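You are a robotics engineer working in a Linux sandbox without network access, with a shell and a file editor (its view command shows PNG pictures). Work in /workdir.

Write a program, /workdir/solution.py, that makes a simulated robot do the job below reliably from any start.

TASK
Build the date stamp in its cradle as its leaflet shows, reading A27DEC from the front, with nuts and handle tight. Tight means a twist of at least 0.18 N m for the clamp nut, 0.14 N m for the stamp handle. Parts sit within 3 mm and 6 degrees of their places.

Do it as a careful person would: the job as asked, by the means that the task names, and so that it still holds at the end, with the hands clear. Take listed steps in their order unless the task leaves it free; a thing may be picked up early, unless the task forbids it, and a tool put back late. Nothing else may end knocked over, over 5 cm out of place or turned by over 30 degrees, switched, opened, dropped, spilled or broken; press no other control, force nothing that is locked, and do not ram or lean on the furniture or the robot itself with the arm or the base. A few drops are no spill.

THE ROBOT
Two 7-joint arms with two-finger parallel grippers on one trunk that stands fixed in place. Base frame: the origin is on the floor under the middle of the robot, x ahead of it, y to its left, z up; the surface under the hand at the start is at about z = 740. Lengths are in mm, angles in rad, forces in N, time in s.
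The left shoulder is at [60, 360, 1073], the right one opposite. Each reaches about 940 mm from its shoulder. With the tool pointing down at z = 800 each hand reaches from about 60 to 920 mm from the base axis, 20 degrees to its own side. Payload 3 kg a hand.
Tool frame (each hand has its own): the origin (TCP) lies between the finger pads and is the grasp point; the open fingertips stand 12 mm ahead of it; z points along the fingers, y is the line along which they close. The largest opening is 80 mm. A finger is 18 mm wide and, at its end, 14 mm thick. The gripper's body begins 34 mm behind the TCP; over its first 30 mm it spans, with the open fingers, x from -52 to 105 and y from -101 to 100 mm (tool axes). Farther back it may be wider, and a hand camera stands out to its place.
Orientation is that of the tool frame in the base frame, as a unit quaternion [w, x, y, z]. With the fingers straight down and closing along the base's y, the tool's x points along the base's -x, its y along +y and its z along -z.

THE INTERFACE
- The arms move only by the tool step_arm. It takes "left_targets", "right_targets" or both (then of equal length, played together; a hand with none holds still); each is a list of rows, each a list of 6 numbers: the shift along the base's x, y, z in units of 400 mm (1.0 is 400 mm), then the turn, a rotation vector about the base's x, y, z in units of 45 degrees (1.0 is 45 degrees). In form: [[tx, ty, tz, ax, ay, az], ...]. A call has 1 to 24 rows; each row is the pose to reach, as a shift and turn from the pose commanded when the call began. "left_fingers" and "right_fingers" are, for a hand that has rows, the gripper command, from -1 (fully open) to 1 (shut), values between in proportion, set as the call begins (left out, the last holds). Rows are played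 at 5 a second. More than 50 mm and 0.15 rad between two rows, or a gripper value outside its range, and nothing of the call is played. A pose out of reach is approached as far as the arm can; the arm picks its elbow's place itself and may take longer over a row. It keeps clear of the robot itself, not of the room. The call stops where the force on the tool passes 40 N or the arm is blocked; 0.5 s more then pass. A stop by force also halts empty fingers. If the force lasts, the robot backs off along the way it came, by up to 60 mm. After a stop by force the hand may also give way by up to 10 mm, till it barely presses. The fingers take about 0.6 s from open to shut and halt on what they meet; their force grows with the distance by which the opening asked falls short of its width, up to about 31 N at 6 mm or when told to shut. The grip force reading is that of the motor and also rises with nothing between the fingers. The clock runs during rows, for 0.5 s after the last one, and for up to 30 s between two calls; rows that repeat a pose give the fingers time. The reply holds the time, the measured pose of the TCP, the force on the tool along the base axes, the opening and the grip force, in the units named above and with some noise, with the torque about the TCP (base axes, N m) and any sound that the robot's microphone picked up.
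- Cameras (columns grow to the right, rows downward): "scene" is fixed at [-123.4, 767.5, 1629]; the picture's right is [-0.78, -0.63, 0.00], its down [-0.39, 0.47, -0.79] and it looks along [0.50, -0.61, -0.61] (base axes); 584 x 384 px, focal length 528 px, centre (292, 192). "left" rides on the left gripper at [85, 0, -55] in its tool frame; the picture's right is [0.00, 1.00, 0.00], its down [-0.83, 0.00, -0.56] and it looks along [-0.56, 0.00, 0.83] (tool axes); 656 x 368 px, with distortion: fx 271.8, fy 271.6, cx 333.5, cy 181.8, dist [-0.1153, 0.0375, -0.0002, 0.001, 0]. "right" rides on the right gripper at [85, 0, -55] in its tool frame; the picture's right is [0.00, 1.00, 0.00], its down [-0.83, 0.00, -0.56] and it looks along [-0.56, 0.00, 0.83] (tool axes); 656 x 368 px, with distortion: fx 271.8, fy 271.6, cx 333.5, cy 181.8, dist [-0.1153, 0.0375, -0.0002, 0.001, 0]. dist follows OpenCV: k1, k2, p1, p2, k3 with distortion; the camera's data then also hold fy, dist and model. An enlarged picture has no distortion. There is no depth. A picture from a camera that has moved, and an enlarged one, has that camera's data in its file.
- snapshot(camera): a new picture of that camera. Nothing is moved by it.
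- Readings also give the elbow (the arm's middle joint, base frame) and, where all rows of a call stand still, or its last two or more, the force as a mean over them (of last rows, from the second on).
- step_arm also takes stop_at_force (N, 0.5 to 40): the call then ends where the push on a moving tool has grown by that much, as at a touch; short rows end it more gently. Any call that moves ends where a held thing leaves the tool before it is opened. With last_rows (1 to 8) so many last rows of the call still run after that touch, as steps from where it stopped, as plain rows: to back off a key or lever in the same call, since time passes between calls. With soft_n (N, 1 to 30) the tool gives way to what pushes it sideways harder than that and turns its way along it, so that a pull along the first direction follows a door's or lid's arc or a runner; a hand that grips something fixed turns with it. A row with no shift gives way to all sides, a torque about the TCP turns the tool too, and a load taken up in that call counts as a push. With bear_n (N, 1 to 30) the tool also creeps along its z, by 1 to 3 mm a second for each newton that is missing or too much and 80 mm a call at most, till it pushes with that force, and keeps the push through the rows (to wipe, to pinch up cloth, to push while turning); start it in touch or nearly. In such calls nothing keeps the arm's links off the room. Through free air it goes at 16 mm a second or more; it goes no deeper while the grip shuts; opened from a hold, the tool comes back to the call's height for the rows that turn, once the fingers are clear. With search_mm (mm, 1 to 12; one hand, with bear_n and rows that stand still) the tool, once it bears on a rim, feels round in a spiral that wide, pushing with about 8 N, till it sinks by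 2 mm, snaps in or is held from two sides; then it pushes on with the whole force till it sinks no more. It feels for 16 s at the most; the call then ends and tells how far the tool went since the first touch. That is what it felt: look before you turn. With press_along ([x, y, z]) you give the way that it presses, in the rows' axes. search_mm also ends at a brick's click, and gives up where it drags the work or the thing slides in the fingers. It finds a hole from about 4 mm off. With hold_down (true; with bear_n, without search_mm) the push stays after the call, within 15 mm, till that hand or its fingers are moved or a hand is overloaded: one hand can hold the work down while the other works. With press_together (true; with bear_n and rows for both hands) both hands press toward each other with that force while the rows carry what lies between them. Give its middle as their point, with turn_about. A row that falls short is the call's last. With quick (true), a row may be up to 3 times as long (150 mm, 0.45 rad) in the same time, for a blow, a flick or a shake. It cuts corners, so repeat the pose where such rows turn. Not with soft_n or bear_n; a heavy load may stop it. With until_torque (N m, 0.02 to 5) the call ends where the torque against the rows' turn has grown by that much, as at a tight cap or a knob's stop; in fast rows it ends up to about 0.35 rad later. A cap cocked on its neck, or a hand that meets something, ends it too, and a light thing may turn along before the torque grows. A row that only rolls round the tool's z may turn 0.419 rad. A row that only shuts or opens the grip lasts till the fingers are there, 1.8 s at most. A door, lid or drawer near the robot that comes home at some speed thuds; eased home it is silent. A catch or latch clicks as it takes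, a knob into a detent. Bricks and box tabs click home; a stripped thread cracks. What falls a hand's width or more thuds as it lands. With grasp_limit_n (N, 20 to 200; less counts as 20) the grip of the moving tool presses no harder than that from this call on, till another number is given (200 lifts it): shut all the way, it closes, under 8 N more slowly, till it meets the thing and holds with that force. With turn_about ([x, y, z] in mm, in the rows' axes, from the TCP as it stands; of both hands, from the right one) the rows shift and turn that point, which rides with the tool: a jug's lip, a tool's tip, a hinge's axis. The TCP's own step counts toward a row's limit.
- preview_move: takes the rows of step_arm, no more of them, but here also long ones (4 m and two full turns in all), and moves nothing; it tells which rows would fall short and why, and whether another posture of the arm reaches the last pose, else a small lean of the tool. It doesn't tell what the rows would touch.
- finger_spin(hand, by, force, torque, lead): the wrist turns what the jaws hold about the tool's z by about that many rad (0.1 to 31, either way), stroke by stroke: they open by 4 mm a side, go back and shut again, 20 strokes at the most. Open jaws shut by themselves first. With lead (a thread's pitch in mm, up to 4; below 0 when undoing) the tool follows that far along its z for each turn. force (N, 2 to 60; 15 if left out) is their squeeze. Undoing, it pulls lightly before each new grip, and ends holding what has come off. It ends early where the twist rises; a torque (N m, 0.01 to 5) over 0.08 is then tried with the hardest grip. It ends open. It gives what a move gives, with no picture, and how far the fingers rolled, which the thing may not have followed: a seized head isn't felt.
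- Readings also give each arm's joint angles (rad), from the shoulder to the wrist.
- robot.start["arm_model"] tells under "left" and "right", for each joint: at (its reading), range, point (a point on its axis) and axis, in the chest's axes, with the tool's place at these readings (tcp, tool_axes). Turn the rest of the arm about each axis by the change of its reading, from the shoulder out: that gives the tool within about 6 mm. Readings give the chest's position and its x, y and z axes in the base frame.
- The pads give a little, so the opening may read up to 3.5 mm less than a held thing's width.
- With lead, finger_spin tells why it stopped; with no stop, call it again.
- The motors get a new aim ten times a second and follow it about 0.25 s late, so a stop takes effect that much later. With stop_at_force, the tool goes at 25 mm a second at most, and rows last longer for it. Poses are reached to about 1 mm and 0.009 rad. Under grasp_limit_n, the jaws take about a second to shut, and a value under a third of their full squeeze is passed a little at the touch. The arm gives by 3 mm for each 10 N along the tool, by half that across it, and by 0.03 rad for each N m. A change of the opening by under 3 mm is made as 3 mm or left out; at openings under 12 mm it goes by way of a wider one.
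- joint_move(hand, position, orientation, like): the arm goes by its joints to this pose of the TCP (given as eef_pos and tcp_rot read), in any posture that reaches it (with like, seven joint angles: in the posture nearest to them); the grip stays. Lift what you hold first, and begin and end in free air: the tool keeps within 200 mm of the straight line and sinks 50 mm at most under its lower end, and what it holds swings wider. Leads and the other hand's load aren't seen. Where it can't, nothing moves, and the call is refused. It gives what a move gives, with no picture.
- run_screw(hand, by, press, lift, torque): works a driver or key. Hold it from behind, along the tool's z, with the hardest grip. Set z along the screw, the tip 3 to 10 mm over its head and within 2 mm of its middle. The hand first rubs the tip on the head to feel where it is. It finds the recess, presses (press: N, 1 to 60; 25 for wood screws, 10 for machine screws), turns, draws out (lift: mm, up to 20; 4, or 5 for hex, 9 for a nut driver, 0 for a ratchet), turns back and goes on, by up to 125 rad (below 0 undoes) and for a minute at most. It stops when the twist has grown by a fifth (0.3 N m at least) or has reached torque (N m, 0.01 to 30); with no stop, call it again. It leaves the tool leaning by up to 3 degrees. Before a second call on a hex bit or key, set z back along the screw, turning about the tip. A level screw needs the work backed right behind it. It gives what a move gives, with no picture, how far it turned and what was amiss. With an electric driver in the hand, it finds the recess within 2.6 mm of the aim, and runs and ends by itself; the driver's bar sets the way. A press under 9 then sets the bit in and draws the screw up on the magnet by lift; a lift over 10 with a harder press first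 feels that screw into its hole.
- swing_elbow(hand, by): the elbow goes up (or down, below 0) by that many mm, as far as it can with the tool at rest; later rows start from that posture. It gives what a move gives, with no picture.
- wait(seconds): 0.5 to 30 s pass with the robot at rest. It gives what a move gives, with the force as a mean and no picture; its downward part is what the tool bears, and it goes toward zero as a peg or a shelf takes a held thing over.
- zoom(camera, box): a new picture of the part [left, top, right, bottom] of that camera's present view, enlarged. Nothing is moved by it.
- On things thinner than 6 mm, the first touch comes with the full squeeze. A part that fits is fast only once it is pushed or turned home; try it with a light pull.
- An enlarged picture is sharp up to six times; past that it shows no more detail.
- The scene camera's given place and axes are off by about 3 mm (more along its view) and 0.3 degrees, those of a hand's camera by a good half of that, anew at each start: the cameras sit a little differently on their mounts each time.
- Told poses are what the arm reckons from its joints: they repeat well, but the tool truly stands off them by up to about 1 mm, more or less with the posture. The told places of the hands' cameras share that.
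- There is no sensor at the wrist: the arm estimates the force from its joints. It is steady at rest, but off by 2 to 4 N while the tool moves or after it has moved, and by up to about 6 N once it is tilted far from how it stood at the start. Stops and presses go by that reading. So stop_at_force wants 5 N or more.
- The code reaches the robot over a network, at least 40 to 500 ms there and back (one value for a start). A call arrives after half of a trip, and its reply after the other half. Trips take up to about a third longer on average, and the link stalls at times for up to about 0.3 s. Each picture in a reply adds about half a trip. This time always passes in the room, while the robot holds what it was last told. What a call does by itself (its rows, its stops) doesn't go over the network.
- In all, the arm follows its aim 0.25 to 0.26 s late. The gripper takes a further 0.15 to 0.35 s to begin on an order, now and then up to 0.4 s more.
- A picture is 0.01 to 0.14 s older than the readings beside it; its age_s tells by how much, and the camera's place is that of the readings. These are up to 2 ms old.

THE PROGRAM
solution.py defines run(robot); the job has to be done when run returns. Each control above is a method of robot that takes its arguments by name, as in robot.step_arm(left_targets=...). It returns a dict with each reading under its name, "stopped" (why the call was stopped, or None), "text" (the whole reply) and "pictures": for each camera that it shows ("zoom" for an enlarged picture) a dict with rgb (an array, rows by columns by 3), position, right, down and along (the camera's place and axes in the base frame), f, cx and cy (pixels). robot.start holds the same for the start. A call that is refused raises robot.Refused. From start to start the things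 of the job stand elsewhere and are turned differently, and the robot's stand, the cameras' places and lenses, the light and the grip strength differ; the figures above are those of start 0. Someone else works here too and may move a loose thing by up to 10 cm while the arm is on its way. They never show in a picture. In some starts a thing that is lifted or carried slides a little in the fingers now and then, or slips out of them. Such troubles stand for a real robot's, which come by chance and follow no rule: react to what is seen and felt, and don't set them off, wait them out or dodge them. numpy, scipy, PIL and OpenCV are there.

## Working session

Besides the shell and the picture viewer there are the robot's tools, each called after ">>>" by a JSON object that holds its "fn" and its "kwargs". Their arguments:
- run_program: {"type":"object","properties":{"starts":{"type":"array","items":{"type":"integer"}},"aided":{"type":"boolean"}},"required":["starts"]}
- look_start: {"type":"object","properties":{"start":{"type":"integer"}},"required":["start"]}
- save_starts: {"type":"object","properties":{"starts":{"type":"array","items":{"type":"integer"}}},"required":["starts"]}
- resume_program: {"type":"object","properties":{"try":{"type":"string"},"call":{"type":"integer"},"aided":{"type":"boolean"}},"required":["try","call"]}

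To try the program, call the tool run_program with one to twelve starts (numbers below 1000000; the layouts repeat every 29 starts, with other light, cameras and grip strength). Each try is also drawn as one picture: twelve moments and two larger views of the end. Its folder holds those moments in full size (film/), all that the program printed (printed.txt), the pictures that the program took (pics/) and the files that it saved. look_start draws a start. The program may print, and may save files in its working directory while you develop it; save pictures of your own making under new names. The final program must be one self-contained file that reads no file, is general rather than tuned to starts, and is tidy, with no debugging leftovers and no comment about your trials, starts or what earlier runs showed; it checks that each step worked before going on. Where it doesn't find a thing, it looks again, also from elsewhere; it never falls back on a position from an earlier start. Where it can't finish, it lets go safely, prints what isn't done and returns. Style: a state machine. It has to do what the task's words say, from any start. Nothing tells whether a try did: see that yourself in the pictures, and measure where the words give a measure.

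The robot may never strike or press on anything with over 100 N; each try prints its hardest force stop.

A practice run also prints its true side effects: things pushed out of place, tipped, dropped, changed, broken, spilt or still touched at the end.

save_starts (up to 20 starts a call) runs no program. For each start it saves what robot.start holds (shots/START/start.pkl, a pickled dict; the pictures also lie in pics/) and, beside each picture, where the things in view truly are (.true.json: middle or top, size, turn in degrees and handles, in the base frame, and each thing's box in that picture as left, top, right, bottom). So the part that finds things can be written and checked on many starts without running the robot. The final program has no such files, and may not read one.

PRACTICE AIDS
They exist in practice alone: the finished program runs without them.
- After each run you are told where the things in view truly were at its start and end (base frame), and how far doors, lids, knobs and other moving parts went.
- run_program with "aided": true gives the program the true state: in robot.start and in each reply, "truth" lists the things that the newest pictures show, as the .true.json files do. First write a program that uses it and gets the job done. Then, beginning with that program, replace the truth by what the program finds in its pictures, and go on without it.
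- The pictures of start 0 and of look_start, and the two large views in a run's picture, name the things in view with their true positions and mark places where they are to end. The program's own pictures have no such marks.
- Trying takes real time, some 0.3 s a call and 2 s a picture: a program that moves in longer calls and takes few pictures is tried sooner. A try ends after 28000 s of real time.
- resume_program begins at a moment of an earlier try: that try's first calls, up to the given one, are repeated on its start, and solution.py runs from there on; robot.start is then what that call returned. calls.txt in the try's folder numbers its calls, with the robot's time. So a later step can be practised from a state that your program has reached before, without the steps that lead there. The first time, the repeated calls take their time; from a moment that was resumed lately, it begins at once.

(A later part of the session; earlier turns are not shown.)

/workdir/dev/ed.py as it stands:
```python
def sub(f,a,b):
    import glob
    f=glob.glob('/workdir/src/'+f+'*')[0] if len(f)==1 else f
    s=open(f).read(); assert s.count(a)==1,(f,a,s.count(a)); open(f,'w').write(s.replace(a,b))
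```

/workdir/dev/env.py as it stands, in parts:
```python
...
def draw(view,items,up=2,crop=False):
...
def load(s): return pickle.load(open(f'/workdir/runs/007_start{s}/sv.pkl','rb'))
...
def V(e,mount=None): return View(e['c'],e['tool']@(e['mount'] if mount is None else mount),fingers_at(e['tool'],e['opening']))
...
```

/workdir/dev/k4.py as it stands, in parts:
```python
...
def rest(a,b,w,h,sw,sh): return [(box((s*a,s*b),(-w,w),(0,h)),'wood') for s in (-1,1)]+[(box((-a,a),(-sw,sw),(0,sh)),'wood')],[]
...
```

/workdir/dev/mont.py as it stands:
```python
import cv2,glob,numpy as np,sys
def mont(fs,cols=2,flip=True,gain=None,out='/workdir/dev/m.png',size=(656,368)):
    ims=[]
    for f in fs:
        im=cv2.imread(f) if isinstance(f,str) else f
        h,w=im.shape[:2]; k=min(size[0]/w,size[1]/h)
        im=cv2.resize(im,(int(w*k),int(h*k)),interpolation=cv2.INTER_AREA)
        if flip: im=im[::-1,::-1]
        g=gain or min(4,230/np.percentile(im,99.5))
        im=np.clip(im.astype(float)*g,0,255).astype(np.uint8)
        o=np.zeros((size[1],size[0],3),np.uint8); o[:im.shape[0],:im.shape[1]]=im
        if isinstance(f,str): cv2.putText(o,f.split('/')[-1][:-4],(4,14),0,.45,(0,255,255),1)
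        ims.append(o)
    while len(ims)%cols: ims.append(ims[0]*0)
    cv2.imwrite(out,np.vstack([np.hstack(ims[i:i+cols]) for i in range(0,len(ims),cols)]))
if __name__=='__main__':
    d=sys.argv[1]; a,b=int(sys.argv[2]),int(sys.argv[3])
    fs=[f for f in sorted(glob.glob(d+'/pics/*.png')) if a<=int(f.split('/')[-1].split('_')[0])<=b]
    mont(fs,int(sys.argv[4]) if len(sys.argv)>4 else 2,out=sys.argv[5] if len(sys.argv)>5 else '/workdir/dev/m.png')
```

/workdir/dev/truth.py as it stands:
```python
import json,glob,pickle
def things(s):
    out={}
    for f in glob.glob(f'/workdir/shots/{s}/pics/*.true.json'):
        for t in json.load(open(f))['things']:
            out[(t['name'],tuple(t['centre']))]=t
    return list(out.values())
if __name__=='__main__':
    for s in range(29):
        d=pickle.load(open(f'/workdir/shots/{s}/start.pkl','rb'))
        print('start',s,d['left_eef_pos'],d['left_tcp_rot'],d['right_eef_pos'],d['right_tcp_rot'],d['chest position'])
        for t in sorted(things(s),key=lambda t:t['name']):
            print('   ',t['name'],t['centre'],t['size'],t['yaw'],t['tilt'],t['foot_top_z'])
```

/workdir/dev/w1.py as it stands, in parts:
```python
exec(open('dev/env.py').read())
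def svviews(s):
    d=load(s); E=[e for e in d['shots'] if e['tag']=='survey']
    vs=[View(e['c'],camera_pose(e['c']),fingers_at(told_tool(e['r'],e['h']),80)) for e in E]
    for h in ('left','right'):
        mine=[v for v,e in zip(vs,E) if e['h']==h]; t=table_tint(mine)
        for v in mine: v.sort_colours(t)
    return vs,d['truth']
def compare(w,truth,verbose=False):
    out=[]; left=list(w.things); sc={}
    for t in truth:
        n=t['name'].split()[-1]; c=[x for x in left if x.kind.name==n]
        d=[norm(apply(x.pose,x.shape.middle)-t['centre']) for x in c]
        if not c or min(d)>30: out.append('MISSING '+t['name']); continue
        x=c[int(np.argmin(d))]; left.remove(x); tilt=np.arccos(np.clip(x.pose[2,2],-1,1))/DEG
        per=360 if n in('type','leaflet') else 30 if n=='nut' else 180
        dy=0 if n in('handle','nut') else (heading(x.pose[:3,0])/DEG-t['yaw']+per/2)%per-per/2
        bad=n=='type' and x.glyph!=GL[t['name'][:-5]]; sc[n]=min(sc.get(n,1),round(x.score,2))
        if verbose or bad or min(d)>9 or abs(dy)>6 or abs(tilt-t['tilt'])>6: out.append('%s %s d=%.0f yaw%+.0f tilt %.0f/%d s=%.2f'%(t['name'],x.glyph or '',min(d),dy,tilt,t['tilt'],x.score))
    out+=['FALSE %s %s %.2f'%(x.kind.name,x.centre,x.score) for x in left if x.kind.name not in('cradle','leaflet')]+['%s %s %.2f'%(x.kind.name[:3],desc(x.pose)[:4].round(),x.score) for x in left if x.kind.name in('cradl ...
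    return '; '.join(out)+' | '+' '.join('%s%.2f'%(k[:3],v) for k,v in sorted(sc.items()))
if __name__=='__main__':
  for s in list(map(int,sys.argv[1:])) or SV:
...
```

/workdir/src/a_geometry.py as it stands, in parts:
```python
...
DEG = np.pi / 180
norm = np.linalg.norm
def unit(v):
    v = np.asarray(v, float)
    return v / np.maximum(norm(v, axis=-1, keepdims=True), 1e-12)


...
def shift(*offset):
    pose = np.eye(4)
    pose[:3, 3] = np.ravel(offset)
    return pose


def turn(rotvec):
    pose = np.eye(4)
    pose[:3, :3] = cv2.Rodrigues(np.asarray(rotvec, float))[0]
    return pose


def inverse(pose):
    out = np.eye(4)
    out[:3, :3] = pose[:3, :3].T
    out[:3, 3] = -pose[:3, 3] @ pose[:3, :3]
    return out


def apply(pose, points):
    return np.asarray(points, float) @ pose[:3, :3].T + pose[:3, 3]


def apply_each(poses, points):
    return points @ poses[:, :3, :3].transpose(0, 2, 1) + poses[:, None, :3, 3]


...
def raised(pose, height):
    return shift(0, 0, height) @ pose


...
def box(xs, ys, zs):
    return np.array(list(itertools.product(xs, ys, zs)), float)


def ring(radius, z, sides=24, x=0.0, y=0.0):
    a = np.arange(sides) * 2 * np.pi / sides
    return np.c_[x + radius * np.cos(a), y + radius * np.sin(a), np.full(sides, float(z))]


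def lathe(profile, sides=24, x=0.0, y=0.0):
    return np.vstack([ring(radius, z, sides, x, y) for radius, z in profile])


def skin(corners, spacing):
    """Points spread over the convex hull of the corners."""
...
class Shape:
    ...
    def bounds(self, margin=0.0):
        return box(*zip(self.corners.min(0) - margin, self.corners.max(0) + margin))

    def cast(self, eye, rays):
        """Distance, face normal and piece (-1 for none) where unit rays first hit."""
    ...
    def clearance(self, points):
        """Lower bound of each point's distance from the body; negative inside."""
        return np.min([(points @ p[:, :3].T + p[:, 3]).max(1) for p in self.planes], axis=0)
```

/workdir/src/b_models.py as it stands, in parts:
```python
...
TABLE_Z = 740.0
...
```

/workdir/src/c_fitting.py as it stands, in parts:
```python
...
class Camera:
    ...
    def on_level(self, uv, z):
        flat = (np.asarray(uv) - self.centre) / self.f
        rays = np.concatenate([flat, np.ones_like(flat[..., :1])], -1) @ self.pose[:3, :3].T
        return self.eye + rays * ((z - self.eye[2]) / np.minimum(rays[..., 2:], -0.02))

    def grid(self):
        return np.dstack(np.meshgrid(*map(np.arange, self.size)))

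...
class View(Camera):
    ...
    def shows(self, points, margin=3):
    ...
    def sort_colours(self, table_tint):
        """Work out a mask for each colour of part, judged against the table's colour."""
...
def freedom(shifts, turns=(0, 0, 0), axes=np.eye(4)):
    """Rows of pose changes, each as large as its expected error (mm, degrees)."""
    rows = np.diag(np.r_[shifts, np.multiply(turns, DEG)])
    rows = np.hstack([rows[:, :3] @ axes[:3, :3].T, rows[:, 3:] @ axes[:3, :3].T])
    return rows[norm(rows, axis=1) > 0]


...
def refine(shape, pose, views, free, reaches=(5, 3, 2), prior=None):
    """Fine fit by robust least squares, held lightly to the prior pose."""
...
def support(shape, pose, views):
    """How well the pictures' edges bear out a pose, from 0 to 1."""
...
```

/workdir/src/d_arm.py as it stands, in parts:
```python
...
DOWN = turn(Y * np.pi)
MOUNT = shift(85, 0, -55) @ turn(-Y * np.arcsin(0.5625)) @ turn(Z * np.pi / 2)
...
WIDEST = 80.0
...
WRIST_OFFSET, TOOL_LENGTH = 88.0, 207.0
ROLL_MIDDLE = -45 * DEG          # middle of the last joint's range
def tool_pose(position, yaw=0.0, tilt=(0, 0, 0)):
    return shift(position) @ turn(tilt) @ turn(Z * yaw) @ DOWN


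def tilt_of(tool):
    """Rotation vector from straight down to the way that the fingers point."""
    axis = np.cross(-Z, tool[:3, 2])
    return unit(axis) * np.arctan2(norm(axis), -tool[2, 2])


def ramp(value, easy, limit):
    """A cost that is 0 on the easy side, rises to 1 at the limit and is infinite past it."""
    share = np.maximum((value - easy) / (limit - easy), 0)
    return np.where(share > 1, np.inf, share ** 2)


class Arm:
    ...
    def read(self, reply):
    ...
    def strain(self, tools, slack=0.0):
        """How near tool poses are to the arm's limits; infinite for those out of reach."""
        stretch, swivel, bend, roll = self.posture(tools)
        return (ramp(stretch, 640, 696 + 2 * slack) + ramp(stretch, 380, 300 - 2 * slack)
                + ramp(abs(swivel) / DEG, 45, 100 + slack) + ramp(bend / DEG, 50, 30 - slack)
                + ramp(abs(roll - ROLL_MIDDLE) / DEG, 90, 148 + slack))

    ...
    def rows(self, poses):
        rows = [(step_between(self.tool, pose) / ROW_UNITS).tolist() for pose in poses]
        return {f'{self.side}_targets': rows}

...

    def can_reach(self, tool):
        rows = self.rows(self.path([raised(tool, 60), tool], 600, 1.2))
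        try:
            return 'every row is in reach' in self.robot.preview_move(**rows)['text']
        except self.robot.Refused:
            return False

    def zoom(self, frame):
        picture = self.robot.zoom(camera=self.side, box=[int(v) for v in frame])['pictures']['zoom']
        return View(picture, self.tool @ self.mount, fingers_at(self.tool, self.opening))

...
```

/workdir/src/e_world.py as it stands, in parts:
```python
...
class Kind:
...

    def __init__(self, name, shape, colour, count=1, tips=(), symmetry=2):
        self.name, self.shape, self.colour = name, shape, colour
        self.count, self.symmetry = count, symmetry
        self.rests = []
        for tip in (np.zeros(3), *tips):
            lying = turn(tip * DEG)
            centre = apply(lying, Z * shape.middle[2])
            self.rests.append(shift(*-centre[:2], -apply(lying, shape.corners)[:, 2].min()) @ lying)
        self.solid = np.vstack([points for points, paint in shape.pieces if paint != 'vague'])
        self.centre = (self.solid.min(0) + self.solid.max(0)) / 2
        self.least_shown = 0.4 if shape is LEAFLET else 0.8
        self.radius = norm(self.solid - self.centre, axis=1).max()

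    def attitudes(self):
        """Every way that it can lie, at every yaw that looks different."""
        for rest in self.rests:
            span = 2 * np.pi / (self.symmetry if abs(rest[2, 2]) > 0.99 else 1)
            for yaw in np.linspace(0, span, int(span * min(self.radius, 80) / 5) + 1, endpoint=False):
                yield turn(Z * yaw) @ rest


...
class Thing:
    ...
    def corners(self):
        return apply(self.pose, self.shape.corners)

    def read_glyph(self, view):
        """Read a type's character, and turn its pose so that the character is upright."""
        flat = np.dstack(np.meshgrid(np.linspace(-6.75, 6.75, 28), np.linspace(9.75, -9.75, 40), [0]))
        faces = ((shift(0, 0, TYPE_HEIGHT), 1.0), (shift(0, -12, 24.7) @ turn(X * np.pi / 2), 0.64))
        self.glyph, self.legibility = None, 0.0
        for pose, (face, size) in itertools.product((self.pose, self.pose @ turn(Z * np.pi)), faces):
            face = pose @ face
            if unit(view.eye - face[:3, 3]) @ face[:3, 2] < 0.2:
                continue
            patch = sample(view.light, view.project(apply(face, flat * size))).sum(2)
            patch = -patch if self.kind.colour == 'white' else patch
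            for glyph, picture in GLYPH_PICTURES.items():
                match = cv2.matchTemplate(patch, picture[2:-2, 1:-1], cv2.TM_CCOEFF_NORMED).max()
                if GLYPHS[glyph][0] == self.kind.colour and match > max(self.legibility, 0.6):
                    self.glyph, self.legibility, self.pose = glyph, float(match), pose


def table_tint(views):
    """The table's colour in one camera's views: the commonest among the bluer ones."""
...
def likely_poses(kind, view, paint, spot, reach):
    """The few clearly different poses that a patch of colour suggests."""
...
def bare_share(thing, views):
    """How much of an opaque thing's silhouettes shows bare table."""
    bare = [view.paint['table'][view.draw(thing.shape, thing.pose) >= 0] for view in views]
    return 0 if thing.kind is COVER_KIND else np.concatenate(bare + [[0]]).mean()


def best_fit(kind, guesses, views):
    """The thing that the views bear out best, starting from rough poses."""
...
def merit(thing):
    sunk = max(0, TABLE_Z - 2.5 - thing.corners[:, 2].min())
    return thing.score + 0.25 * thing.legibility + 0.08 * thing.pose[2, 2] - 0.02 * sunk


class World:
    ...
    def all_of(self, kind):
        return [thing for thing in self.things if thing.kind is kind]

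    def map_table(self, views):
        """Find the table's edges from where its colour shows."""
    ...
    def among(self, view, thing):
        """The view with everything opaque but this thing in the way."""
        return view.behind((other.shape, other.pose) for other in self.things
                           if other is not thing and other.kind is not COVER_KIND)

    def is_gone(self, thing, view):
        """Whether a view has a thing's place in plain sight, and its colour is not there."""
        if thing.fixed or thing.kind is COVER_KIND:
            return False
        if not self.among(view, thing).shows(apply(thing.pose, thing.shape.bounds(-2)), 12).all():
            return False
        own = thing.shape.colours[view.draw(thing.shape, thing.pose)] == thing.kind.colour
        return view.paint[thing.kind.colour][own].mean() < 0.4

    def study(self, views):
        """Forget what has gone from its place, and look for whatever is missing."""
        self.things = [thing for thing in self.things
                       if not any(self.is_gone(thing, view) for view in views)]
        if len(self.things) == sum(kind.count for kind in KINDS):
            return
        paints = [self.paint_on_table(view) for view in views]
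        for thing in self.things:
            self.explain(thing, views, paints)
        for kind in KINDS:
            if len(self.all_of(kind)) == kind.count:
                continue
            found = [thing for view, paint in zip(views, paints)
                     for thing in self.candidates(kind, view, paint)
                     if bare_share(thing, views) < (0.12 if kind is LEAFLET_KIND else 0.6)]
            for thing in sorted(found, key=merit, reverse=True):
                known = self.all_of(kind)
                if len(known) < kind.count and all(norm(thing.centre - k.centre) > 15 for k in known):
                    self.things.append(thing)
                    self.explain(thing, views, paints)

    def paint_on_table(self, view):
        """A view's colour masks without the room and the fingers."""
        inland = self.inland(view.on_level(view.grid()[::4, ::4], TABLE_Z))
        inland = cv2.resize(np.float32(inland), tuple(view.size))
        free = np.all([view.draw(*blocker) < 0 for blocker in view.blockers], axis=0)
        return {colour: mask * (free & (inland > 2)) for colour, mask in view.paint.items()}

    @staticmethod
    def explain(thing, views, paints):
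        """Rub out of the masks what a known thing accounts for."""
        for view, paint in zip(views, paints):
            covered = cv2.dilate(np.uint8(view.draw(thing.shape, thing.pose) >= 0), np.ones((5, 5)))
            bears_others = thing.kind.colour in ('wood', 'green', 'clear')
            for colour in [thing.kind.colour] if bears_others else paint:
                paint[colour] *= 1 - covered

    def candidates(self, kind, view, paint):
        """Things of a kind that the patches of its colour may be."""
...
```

```bash
cd /workdir && python3 - <<'E'
exec(open('dev/ed.py').read())
s=open('src/d_arm.py').read()
a=s.index("    def can_reach"); b=s.index("    def zoom(")
open('src/d_arm.py','w').write(s[:a]+s[b:])
sub('d',"""        return (ramp(stretch, 640, 696 + 2 * slack) + ramp(stretch, 380, 300 - 2 * slack)
                + ramp(abs(swivel) / DEG, 45, 100 + slack) + ramp(bend / DEG, 50, 30 - slack)
                + ramp(abs(roll - ROLL_MIDDLE) / DEG, 90, 148 + slack))""",
"""        return (ramp(stretch - slack, 650, 700) + ramp(stretch + slack, 380, 300)
                + ramp(abs(swivel) / DEG - slack, 45, 100) + ramp(bend / DEG + slack, 45, 26)
                + ramp(abs(roll - ROLL_MIDDLE) / DEG - slack, 100, 150)
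                + ramp(self.sign * tools[..., 1, 3] + slack, -150, -230))""")
sub('e',"""    def __init__(self, name, shape, colour, count=1, tips=(), symmetry=2):
        self.name, self.shape, self.colour = name, shape, colour
        self.count, self.symmetry = count, symmetry
        self.rests = []
        for tip in (np.zeros(3), *tips):
            lying = turn(tip * DEG)
            centre = apply(lying, Z * shape.middle[2])
            self.rests.append(shift(*-centre[:2], -apply(lying, shape.corners)[:, 2].min()) @ lying)
""","""    def __init__(self, name, shape, colour, count=1, tips=(), symmetry=2):
        self.name, self.shape, self.colour = name, shape, colour
        self.count, self.symmetry = count, symmetry
        self.rests = [self.laid(turn(tip * DEG)) for tip in (np.zeros(3), *tips)]
""")
sub('e',"""    def attitudes(self):""","""    def laid(self, lying):
        \"\"\"The pose in which it touches z = 0 in some attitude, its middle over the origin.\"\"\"
        centre = apply(lying, Z * self.shape.middle[2])
        return shift(*-centre[:2], -apply(lying, self.shape.corners)[:, 2].min()) @ lying

    def attitudes(self):""")
sub('e',"""    def read_glyph(self, view):""","""    def surroundings(self, margin):
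        return apply(self.pose, self.shape.bounds(margin))

    def settle(self, eye):
        \"\"\"Slide it along the line of sight onto the table, if it is nearly there.\"\"\"
        gap = self.corners[:, 2].min() - TABLE_Z
        if gap < 3.5:
            sight = eye - self.centre
            self.pose = shift(-gap / sight[2] * sight) @ self.pose

    def coverage(self, view, paint):
        \"\"\"How much of its silhouette shows its colour.\"\"\"
        own = self.shape.colours[view.draw(self.shape, self.pose)] == self.kind.colour
        return paint[self.kind.colour][own].sum() / max(own.sum(), 1)

    def read_glyph(self, view):""")
sub('e',"""        own = thing.shape.colours[view.draw(thing.shape, thing.pose)] == thing.kind.colour
        return view.paint[thing.kind.colour][own].mean() < 0.4
""","""        return thing.coverage(view, view.paint) < 0.4
""")
sub('e',"""        paints = [self.paint_on_table(view) for view in views]
        for thing in self.things:
            self.explain(thing, views, paints)
        for kind in KINDS:
            if len(self.all_of(kind)) == kind.count:
                continue
            found = [thing for view, paint in zip(views, paints)
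                     for thing in self.candidates(kind, view, paint)
                     if bare_share(thing, views) < (0.12 if kind is LEAFLET_KIND else 0.6)]
            for thing in sorted(found, key=merit, reverse=True):
                known = self.all_of(kind)
                if len(known) < kind.count and all(norm(thing.centre - k.centre) > 15 for k in known):
                    self.things.append(thing)
                    self.explain(thing, views, paints)

    def paint_on_table(self, view):
        \"\"\"A view's colour masks without the room and the fingers.\"\"\"
        inland = self.inland(view.on_level(view.grid()[::4, ::4], TABLE_Z))
        inland = cv2.resize(np.float32(inland), tuple(view.size))
        free = np.all([view.draw(*blocker) < 0 for blocker in view.blockers], axis=0)
        return {colour: mask * (free & (inland > 2)) for colour, mask in view.paint.items()}
""","""        paints = [self.unexplained(view) for view in views]
        for kind in KINDS:
            if len(self.all_of(kind)) == kind.count:
                continue
            found = [(thing, view, paint, thing.coverage(view, paint))
                     for view, paint in zip(views, paints)
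                     for thing in self.candidates(kind, view, paint)
                     if bare_share(thing, views) < (0.12 if kind is LEAFLET_KIND else 0.6)]
            for thing, view, paint, coverage in sorted(found, key=lambda one: -merit(one[0])):
                known = self.all_of(kind)
                if (len(known) < kind.count and thing.coverage(view, paint) > 0.7 * coverage
                        and all(norm(thing.centre - other.centre) > 15 for other in known)):
                    thing.settle(view.eye)
                    self.things.append(thing)
                    self.explain(thing, views, paints)

    def locate(self, thing, wide, close):
        \"\"\"Measure a thing afresh from nearby, however it may lie; False if it isn't there.\"\"\"
        kind = thing.kind
        guesses = likely_poses(kind, wide, self.unexplained(wide, thing), thing.centre, 15)
        found = best_fit(kind, [thing.pose] + guesses, [self.among(close, thing)])
        if found.score < 0.35:
            return False
        thing.pose, thing.score, thing.glyph = found.pose, found.score, found.glyph
        return True

    def unexplained(self, view, but=None):
        \"\"\"A view's colour masks without the room, the fingers and the known things but one.\"\"\"
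        inland = self.inland(view.on_level(view.grid()[::4, ::4], TABLE_Z))
        inland = cv2.resize(np.float32(inland), tuple(view.size))
        free = np.all([view.draw(*blocker) < 0 for blocker in view.blockers], axis=0)
        paint = {colour: mask * (free & (inland > 2)) for colour, mask in view.paint.items()}
        for thing in self.things:
            if thing is not but:
                self.explain(thing, [view], [paint])
        return paint
""")
E
cat > src/f_planning.py <<'E'
# ---------------------------------------------------------------------------
# Planning: which arm and which grip bring a part to its place, and by way of where
# ---------------------------------------------------------------------------

FINGER_GAP = 5.0   # between an open pad and the part
Grip = namedtuple('Grip', 'pose width cost')           # pose: of the tool, in the part's frame
Carry = namedtuple('Carry', 'arm grip start end final')  # start, end: poses of the part

# Lines along which the fingers can close on a part, as (height, yaw in degrees, width),
# and how many turns about its z leave the part the same.
HOLDS = {
    'frame': ([(8, 0, 40)], 2),
    'type': ([(20, 0, 24), (20, 90, 16), (20, 180, 24), (20, 270, 16)], 1),
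    'cover': ([(3, 0, 36), (12.5, 0, 6), (12.5, 90, 6)], 2),
    'nut': ([(12, 0, 26)], 12),
    'handle': ([(57, 0, 33)], 24),
}


def gripper_points():
    """Points on the gripper's body, its camera and the wrist, in tool axes."""
    outline = [(-20, 75, -34), (20, 75, -34), (-18, 101, -41), (18, 101, -41), (-52, 55, -43),
               (85, 30, -39), (105, 45, -59)]
    body = skin(np.vstack([box((x,), (-y, y), (z, -110)) for x, y, z in outline]), 10)
    return np.vstack([body[body[:, 2] > -109], skin(lathe([(58, -100), (58, -270)], 12), 30)])


def finger_points():
    """Points on the space that the two fingers sweep as they close on a part of no width."""
    one = np.vstack([skin(box((-9, 9), (0.1, 14 + FINGER_GAP), (-6, 12)), 3.2),
                     skin(np.vstack([box((-9, 9), (5, 16 + FINGER_GAP), (-6,)),
                                     box((-11.5, 11.5), (12, 28 + FINGER_GAP), (-30,))]), 7)])
    return np.vstack([one, one * [1, -1, 1]])


GRIPPER_POINTS, FINGER_POINTS = gripper_points(), finger_points()
FINGER_SIDES = np.sign(FINGER_POINTS[:, 1:2])


@functools.lru_cache(maxsize=None)
def grips_on(kind):
    """Every way to hold a part; a grip costs more the less of the pads bears on it."""
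    grips = []
    for height, yaw, width in HOLDS[kind.name][0]:
        pad = box(np.arange(-8, 9), (width / 2 - 0.8,), np.arange(-5.5, 11))
        for lean, depth in itertools.product(range(-180, 180, 10), range(0, 15, 2)):
            pose = shift(0, 0, height) @ turn(Z * yaw * DEG) @ turn(Y * lean * DEG)
            pose = pose @ raised(DOWN, depth)
            area = (kind.shape.clearance(apply(pose, pad)) < 0).sum()
            if area > min(60, 4 * width) and kind.shape.clearance(apply(pose, GRIPPER_POINTS)).min() > 3:
                grips.append(Grip(pose, width, 40 / area))
    return grips


class Relief:
    """Heights of the things on the table, on a 1 mm grid; beside and behind it are walls."""

    CORNER, SIZE = np.array([0, -800]), np.array([1300, 1600])

    def __init__(self, world, without=None):
        self.world = world
        (_, right), (back, left) = world.table - self.CORNER
        heights = np.full(self.SIZE, np.inf, np.float32)
        heights[:back, right:left] = TABLE_Z
        for thing in world.things:
            if thing is not without:
                low, high = thing.corners.min(0).astype(int), thing.corners.max(0) + 1
                floor = np.mgrid[low[0]:high[0], low[1]:high[1], TABLE_Z:TABLE_Z + 1].reshape(3, -1).T
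                eye = apply(inverse(thing.pose), thing.centre * [1, 1, 0] + 5e5 * Z)
                tops = 5e5 - thing.shape.cast(eye, unit(apply(inverse(thing.pose), floor) - eye))[0]
                cells = self.cells(floor)
                heights.flat[cells] = np.maximum(heights.flat[cells], tops)
        self.widened = {0: heights}

    def cells(self, points):
        x, y = (np.clip(np.int32(points[..., k] + (0.5 - self.CORNER[k])), 0, self.SIZE[k] - 1)
                for k in (0, 1))
        return x * self.SIZE[1] + y

    def headroom(self, points, margin):
        """How far a set of points is above whatever lies within a margin of it."""
        if margin not in self.widened:
            self.widened[margin] = ndimage.maximum_filter(self.widened[0], 2 * margin + 1)
        return (points[..., 2] - self.widened[margin].ravel()[self.cells(points)]).min(-1)

    def crowding(self, tools, widths, slack=0):
        """How near the hand comes to things at tool poses; infinite where it would touch."""
        spread = widths[:, None, None] / 2 * tools[:, None, :3, 1]
        fingers = apply_each(tools, FINGER_POINTS) + FINGER_SIDES * spread
        body = apply_each(tools, GRIPPER_POINTS)
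        wrist = tools[:, :3, 3] - TOOL_LENGTH * tools[:, :3, 2]
        from_sides = np.ptp(self.world.table[:, 1]) / 2 - abs(wrist[:, 1] - self.world.table[:, 1].mean())
        return (0.1 * ramp(self.headroom(fingers, 0 if slack else 1) + slack, 3, 0.5)
                + 0.4 * ramp(self.headroom(body, 6 - slack) + slack, 15, 3)
                + 0.3 * (self.headroom(fingers, 4) < -slack) + 0.3 * (self.headroom(body, 16) < 0)
                + 0.5 * ramp(from_sides + slack, 140, 100))

    def free_spots(self, count=7):
        """Roomy places on the table, by preference near the middle of the robot's reach."""
        x, y = np.indices(self.SIZE) + self.CORNER[:, None, None]
        bare = (self.widened[0] == TABLE_Z) & (x > self.world.table[0, 0])
        room = cv2.distanceTransform(np.uint8(bare), cv2.DIST_L2, 3)
        worth = np.minimum(room, 100) - 0.1 * abs(y) - 0.2 * np.maximum(abs(x - 540) - 80, 0)
        worth[room < 30] = -np.inf
        for _ in range(count):
            best = worth.argmax()
            yield np.array([x.flat[best], y.flat[best], TABLE_Z])
            worth[np.hypot(x - x.flat[best], y - y.flat[best]) < 110] = -np.inf


class Planner:
    def __init__(self, world, arms):
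        self.world, self.arms = world, arms
        self.random = np.random.default_rng(0)
        self.whim = 0.0   # size of a random cost, so that a retry goes another way

    def efforts(self, relief, tools, widths, slack=0):
        """Cost of tool poses, for each arm along the last axis."""
        shape = tools.shape[:-2]
        tools, widths = tools.reshape(-1, 4, 4), np.broadcast_to(widths, shape).ravel()
        tilt, cant = np.arccos(np.clip(-tools[:, 2, 2], -1, 1)), abs(tools[:, 2, 1])
        costs = 0.5 * (ramp(tilt / DEG, 0, 62 + slack) + ramp(cant, 0, 0.55))
        costs = costs[:, None] + self.whim * self.random.random((len(tools), len(self.arms)))
        left = np.flatnonzero(costs[:, 0] < np.inf)
        costs[left] += 0.7 * np.transpose([arm.strain(tools[left], 2 * slack) for arm in self.arms])
        left = np.flatnonzero(costs.min(1) < np.inf)
        for some in np.array_split(left, len(left) // 200 + 1):
            costs[some] += relief.crowding(tools[some], widths[some], slack)[:, None]
        return costs.reshape(*shape, -1)

    def holding(self, relief, kind, poses, grips, slack=0):
        """Cost by pose, grip and arm of holding a part, and the turn about its z that is best."""
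        angles = np.linspace(0, 2 * np.pi, HOLDS[kind.name][1], endpoint=False)
        held = np.array([[turn(Z * angle) @ grip.pose for grip in grips] for angle in angles])
        costs = self.efforts(relief, np.array(poses)[:, None, None] @ held,
                             [grip.width for grip in grips], slack)
        return costs.min(1), angles[costs.argmin(1)]

    def stopovers(self, relief, part):
        """Poses on the table at which a part can be set down and taken anew, with their costs."""
        kind, tilt = part.kind, np.arccos(np.clip(part.pose[2, 2], -1, 1)) / DEG
        ways = [(np.eye(4), 1.0)]
        if tilt > 45:
            ways.append((max(kind.rests, key=lambda rest: abs(rest[2, :2]) @ abs(part.pose[2, :2])
                             + rest[2, 2] * part.pose[2, 2]), 1.0))
            ways.append((ways[-1][0] @ turn(Z * np.pi), 1.0))
            if kind.name in ('type', 'nut'):
                ways += [(kind.laid(turn(Y * side * tip * DEG)), 1.6) for side in (-1, 1)
                         for tip in (11, 101) if tip < tilt - 30]
        points = skin(kind.shape.bounds(), 12)
        for spot, (way, cost) in itertools.product(relief.free_spots(), ways):
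            span = 2 * np.pi / (HOLDS[kind.name][1] if way[2, 2] == 1 else 1)
            for yaw in np.arange(0, span - 1e-6, np.pi / 4):
                pose = shift(spot) @ turn(Z * yaw) @ way
                placed = apply(pose, points)
                sunk = placed[:, 2].min() - TABLE_Z - 0.5
                if relief.headroom(placed, 12) > sunk and self.world.inland(placed).min() > 20:
                    yield pose, cost + 0.4 * (relief.headroom(placed, 30) < sunk)

    def carry(self, part, goal, held=None):
        """The first of the carries that bring a part to its goal, or with no goal to stand free.

        held is the arm and the grip that have it already, if any do.
        """
        relief = Relief(self.world, part)
        ends = [] if goal is None else [(goal, 0.0)]
        cost, carry = self.cheapest(relief, part, ends, True, held)
        if cost > 1.5:
            ends += self.stopovers(relief, part)
            cost, carry = self.cheapest(relief, part, ends, goal is not None, held)
        return carry

    def cheapest(self, relief, part, ends, to_goal, held):
        """Cost and first carry of the best way over (pose, toll) pairs; the goal comes first."""
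        def placing(costs, grips):
            costs = costs.copy()
            if to_goal:
                costs[0] += np.array([[self.awkwardness(kind, grip)] for grip in grips])
            return costs

        if not ends:
            return np.inf, None
        kind, grips = part.kind, grips_on(part.kind)
        poses, tolls = map(np.array, zip(*ends))
        costs, turns = self.holding(relief, kind, [*poses, part.pose], grips)
        take, put = costs + [[grip.cost] for grip in grips], placing(costs[:-1], grips)
        arrived = np.arange(len(poses)) == 0 if to_goal else poses[:, 2, 2] > 0.9
        to_go = np.where(arrived, tolls, np.inf)
        for _ in range(3):
            onward = (put + to_go[:, None, None]).min(0)
            to_go = np.minimum(to_go, tolls + (take[:-1] + onward).min((1, 2)))
        first, first_turns = take[-1], turns[-1]
        if held:
            grips = [held[1]]
            costs, turns = self.holding(relief, kind, poses, grips, slack=2)
            put = placing(costs, grips)
            first = np.array([[0 if arm is held[0] else np.inf for arm in self.arms]])
            first_turns = np.zeros(first.shape)
        total = first + put + to_go[:, None, None]
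        end, grip, arm = np.unravel_index(total.argmin(), total.shape)
        if total.min() == np.inf:
            return np.inf, None
        return total.min(), Carry(self.arms[arm], grips[grip],
                                  part.pose @ turn(Z * first_turns[grip, arm]),
                                  poses[end] @ turn(Z * turns[end, grip, arm]), to_goal and end == 0)

    @staticmethod
    def awkwardness(kind, grip):
        """Cost of fitting a part with a grip; what is screwed on must be held along its axis."""
        lean = norm(tilt_of(grip.pose)) / DEG
        if kind.name in ('nut', 'handle'):
            return 0 if lean < 2.5 and norm(inverse(grip.pose)[:2, 3]) < 1.5 else np.inf
        return ramp(lean, 0, 33)

    def viewpoint(self, spot, distance, favoured, earlier):
        """An arm and a tool pose that give a clear view of a spot, away from earlier eyes."""
        aim = shift(-apply(MOUNT, (0, -0.12 * distance, distance)))
        tilts = [np.zeros(3), *ring(15 * DEG, 0, 8), *ring(30 * DEG, 0, 8)]
        tools = np.array([tool_pose(spot, yaw * DEG, tilt) @ aim
                          for yaw in range(0, 360, 30) for tilt in tilts])
        relief = Relief(self.world)
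        eyes = (tools @ MOUNT)[:, :3, 3]
        sights = unit(eyes - spot)
        lines = spot + sights[:, None] * np.arange(40, distance, 4)[:, None]
        costs = (0.5 * (relief.headroom(lines, 16) < 0) + 0.1 * sights[:, 0]
                 + (np.arccos(sights[:, 2]) / (30 * DEG) - 1) ** 2)
        for eye in earlier:
            costs += 0.7 * np.maximum(1 - norm(eyes - eye, axis=1) / (0.7 * distance), 0)
        costs = (costs[:, None] + self.efforts(relief, shift(0, 0, -20) @ tools, WIDEST)
                 + [0 if arm is favoured else 0.15 for arm in self.arms])
        best, arm = np.unravel_index(costs.argmin(), costs.shape)
        return (self.arms[arm], tools[best]) if costs.min() < np.inf else None
E
cat > dev/pl1.py <<'E'
exec(open('dev/env.py').read())
from truth import things as true_things
def fake_arms():
    out=[]
    for side in('left','right'):
        a=Arm.__new__(Arm); a.side=side; a.sign=1 if side=='left' else -1; a.shoulder=np.array([60,a.sign*360,1073.]); out.append(a)
    return out
def survey_views(f):
    d=pickle.load(open(f,'rb')); E=d['shots']; vs=[V(e) for e in E]
    for h in ('left','right'):
        mine=[v for v,e in zip(vs,E) if e['side']==h]; t=table_tint(mine)
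        for v in mine: v.sort_colours(t)
    return vs,d['truth']
E
cat > dev/w2.py <<'E'
exec(open('dev/pl1.py').read())
src=open('dev/w1.py').read(); exec(src[src.index('def compare'):src.index("if __name__")])
for f in sys.argv[1:]:
    t0=time.time(); vs,tr=survey_views(f'runs/{f}/sv.pkl'); w=World(); w.map_table(vs); w.study(vs)
    print(f,'%.0fs'%(time.time()-t0),w.table.ravel(),compare(w,tr),flush=True)
mont([draw(v,[(t.shape,t.pose) for t in w.things],1) for v in vs],3,gain=1,size=(492,276))
E
export OMP_NUM_THREADS=1; (python3 dev/w2.py 018_start1 018_start18 > /tmp/o1 &  python3 dev/w2.py 018_start27 019_start16 019_start8 > /tmp/o2; wait; cat /tmp/o1 /tmp/o2)
```

```text
018_start1 40s [ 496 -592 1156  540] letter e type E d=3 yaw-7 tilt 0/0 s=0.75; clear cover  d=6 yaw-0 tilt 19/0 s=0.74; clamp nut  d=6 yaw+0 tilt 90/0 s=0.68; lea [919.   6. 740. -88.] 0.81; cra [737. -26. 740.  90.] 0.71 | cov0.74 fra0.77 han0.74 hol0.83 nut0.68 res0.79 typ0.71
018_start18 60s [ 396 -640 1048  492] MISSING figure seven type; MISSING clear cover; MISSING spray bottle; FALSE type [601.35 -50.41 756.55] 0.65; FALSE cover [ 929.53 -274.7   754.73] 0.67; cra [635. -75. 740.  90.] 0.67 | fra0.78 han0.77 hol0.87 lea0.84 nut0.80 res0.83 typ0.64
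018_start27 46s [ 496 -640 1148  492] cra [734. -74. 740.  90.] 0.63 | cov0.72 fra0.68 han0.72 hol0.78 lea0.84 nut0.81 res0.73 typ0.63
019_start16 43s [ 496 -592 1152  540] cra [736. -25. 740.  90.] 0.67 | cov0.68 fra0.72 han0.71 hol0.82 lea0.87 nut0.78 res0.75 typ0.73
019_start8 44s [ 496 -544 1152  592] clear cover  d=10 yaw+1 tilt 3/0 s=0.62; clamp nut  d=4 yaw+0 tilt 90/0 s=0.62; cra [735.  25. 740.  90.] 0.67 | cov0.62 fra0.66 han0.74 hol0.82 lea0.79 nut0.62 res0.73 typ0.58
```

View /workdir/dev/m.png

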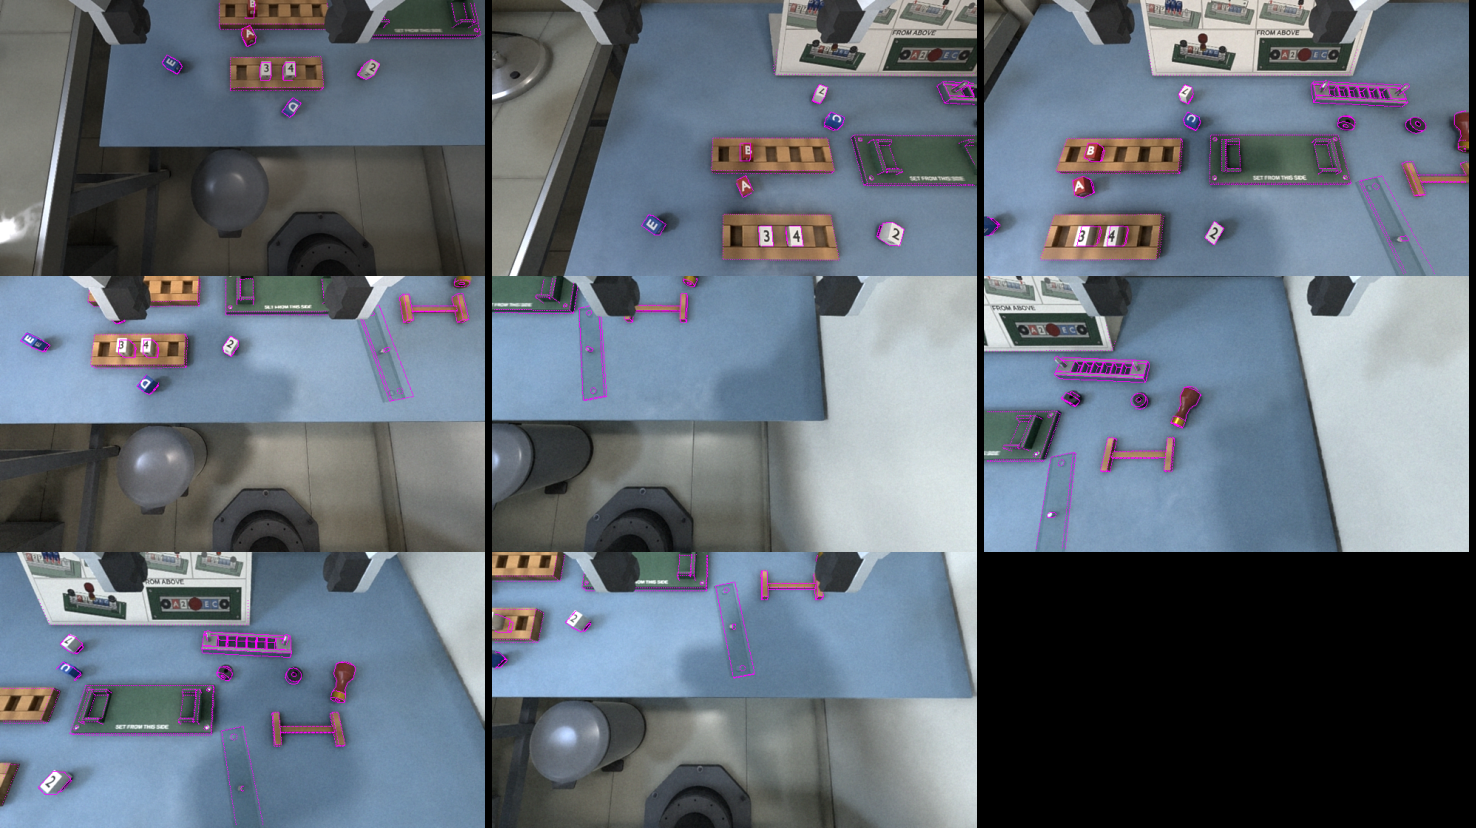

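```bash
cd /workdir && cat > dev/w3.py <<'E'
exec(open('dev/pl1.py').read())
src=open('dev/w1.py').read(); exec(src[src.index('def svviews'):src.index("if __name__")])
for f in sys.argv[1:]:
    vs,tr=survey_views(f'runs/{f}/sv.pkl') if '_' in f else svviews(int(f)); w=World(); w.map_table(vs)
    oc=World.candidates; rows=[]
    def cand(kind,view,paint):
        for t in oc(w,kind,view,paint):
            if kind.name in('type','cover','nut','frame','handle'):
                d=min([norm(apply(t.pose,t.shape.middle)-x['centre']) for x in tr if x['name'].endswith(kind.name)])
                seeing=[w.among(v,None) for v in vs]; seeing=[v for v in seeing if v.shows(apply(t.pose,kind.solid)).mean()>.8]
                p=refine(t.shape,t.pose,seeing,freedom((2,2,2),(0,0,2))) ; t2=Thing(kind,p)
                rows.append((kind.name+kind.colour[0],d<12,t.score,t.coverage(view,paint),np.mean([t2.coverage(v,v.paint) for v in seeing] or [0]),support(t.shape,p,seeing),t.legibility,len(seeing),*t.centre[:2].round()))
            yield t
    w.candidates=cand; w.study(vs); print(f)
    for k in sorted({r[0] for r in rows}):
        T=np.array([r[2:6] for r in rows if r[0]==k and r[1]]); F=[r for r in rows if r[0]==k and not r[1]]
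        print(' ',k,len(T),'min',T.min(0) if len(T) else '','max',T.max(0) if len(T) else '',*[np.array(r[2:]) for r in sorted(F,key=lambda r:-r[2]-r[3])[:2]])
E
export OMP_NUM_THREADS=1; (python3 dev/w3.py 018_start1 018_start18 > /tmp/o1 &  python3 dev/w3.py 018_start27 019_start8 > /tmp/o2; wait; cat /tmp/o1 /tmp/o2 | tr -s ' ')
```

```text
018_start1
 coverc 4 min [0.36 0.26 0.17 0.23] max [0.74 0.39 0.34 0.5 ] [ 0.58 0.2 0.23 0.59 0. 1. 1046. 228. ]
 framew 4 min [0.61 0.78 0.78 0.69] max [0.77 0.8 0.79 0.69] [ 0.38 0.63 0.62 0.33 0. 3. 573. -229. ] [ 0.38 0.63 0.62 0.32 0. 3. 572. -230. ]
 handler 4 min [0.68 0.7 0.75 0.7 ] max [0.74 0.8 0.75 0.72]
 nutb 12 min [0.48 0.81 0.84 0.45] max [0.8 0.89 0.89 0.75] [ 0.36 0.44 0. 0. 0. 0. 595. -223. ]
 typeb 18 min [0.61 0.45 0.55 0.62] max [0.81 0.74 0.68 0.7 ] [ 0.53 0.86 0.55 0.36 0. 3. 858. 232. ]
 typer 17 min [0.53 0.65 0. 0. ] max [0.82 0.78 0.7 0.72]
 typew 25 min [0.53 0.85 0. 0. ] max [0.93 0.99 0.93 0.7 ] [ 0.59 0.89 0. 0. 0. 0. 626. 236. ] [ 0.57 0.86 0. 0. 0. 0. 626. 234. ]
018_start18
 coverc 3 min [0.56 0.38 0.43 0.45] max [0.65 0.5 0.45 0.55] [ 0.67 0.18 0.2 0.68 0. 1. 931. -274. ]
 framew 7 min [0.38 0.62 0.65 0.42] max [0.78 0.93 0.79 0.71]
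 handler 2 min [0.7 0.78 0.8 0.7 ] max [0.77 0.82 0.81 0.76]
 nutb 14 min [0.45 0.73 0.78 0.44] max [0.8 0.92 0.9 0.76] [ 0.48 0.53 0.33 0.3 0. 3. 453. 61. ] [ 0.47 0.53 0.33 0.28 0. 3. 453. 61. ]
 typeb 15 min [0.36 0.46 0.53 0.57] max [0.78 0.68 0.66 0.65]
 typer 21 min [0.53 0.68 0. 0. ] max [0.79 0.84 0.75 0.57]
 typew 20 min [0.48 0.84 0. 0. ] max [0.9 1. 0.97 0.63] [ 0.65 0.49 0. 0. 0. 0. 601. -50. ]
018_start27
 coverc 5 min [0.52 0.47 0.55 0.46] max [0.72 0.68 0.59 0.52] [ 0.43 0.38 0.36 0.32 0. 5. 586. 1. ]
 framew 5 min [0.66 0.68 0.79 0.63] max [0.68 0.94 0.79 0.64] [ 0.6 0.7 0.74 0.57 0. 3. 603. -246. ] [ 0.3 0.5 0.51 0.26 0. 5. 621. -222. ]
 handler 4 min [0.65 0.81 0.81 0.68] max [0.72 0.83 0.82 0.68]
 nutb 14 min [0.41 0.8 0.78 0.42] max [0.84 0.9 0.85 0.76] [ 0.42 0.47 0.48 0.31 0. 4. 593. -233. ] [ 0.39 0.42 0.4 0.35 0. 5. 584. -217. ]
 typeb 23 min [0.39 0.52 0.53 0.45] max [0.74 0.76 0.67 0.65] [ 0.5 0.71 0.55 0.34 0. 3. 799. 185. ]
 typer 26 min [0.4 0.64 0. 0. ] max [0.8 0.85 0.74 0.7 ]
 typew 28 min [0.68 0.86 0. 0. ] max [0.93 1. 0.99 0.81] [ 0.58 0.8 0. 0. 0. 0. 624. 222. ]
019_start8
 coverc 6 min [0.55 0.29 0.24 0.26] max [0.62 0.43 0.37 0.52]
 framew 6 min [0.6 0.61 0.66 0.57] max [0.66 0.76 0.67 0.57] [ 0.52 0.6 0.61 0.51 0. 3. 865. -134. ]
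 handler 3 min [0.72 0.81 0.83 0.73] max [0.74 0.85 0.83 0.73]
 nutb 11 min [0.5 0.77 0.77 0.41] max [0.79 0.85 0.82 0.68]
 typeb 21 min [0.44 0.43 0.53 0.49] max [0.68 0.74 0.68 0.6 ] [ 0.37 0.84 0.48 0.33 0. 3. 556. 254. ] [ 0.36 0.68 0.51 0.32 0. 4. 634. 453. ]
 typer 15 min [0.52 0.66 0. 0. ] max [0.76 0.8 0.75 0.72]
 typew 27 min [0.43 0.79 0. 0. ] max [0.92 1. 0.98 0.74]
```

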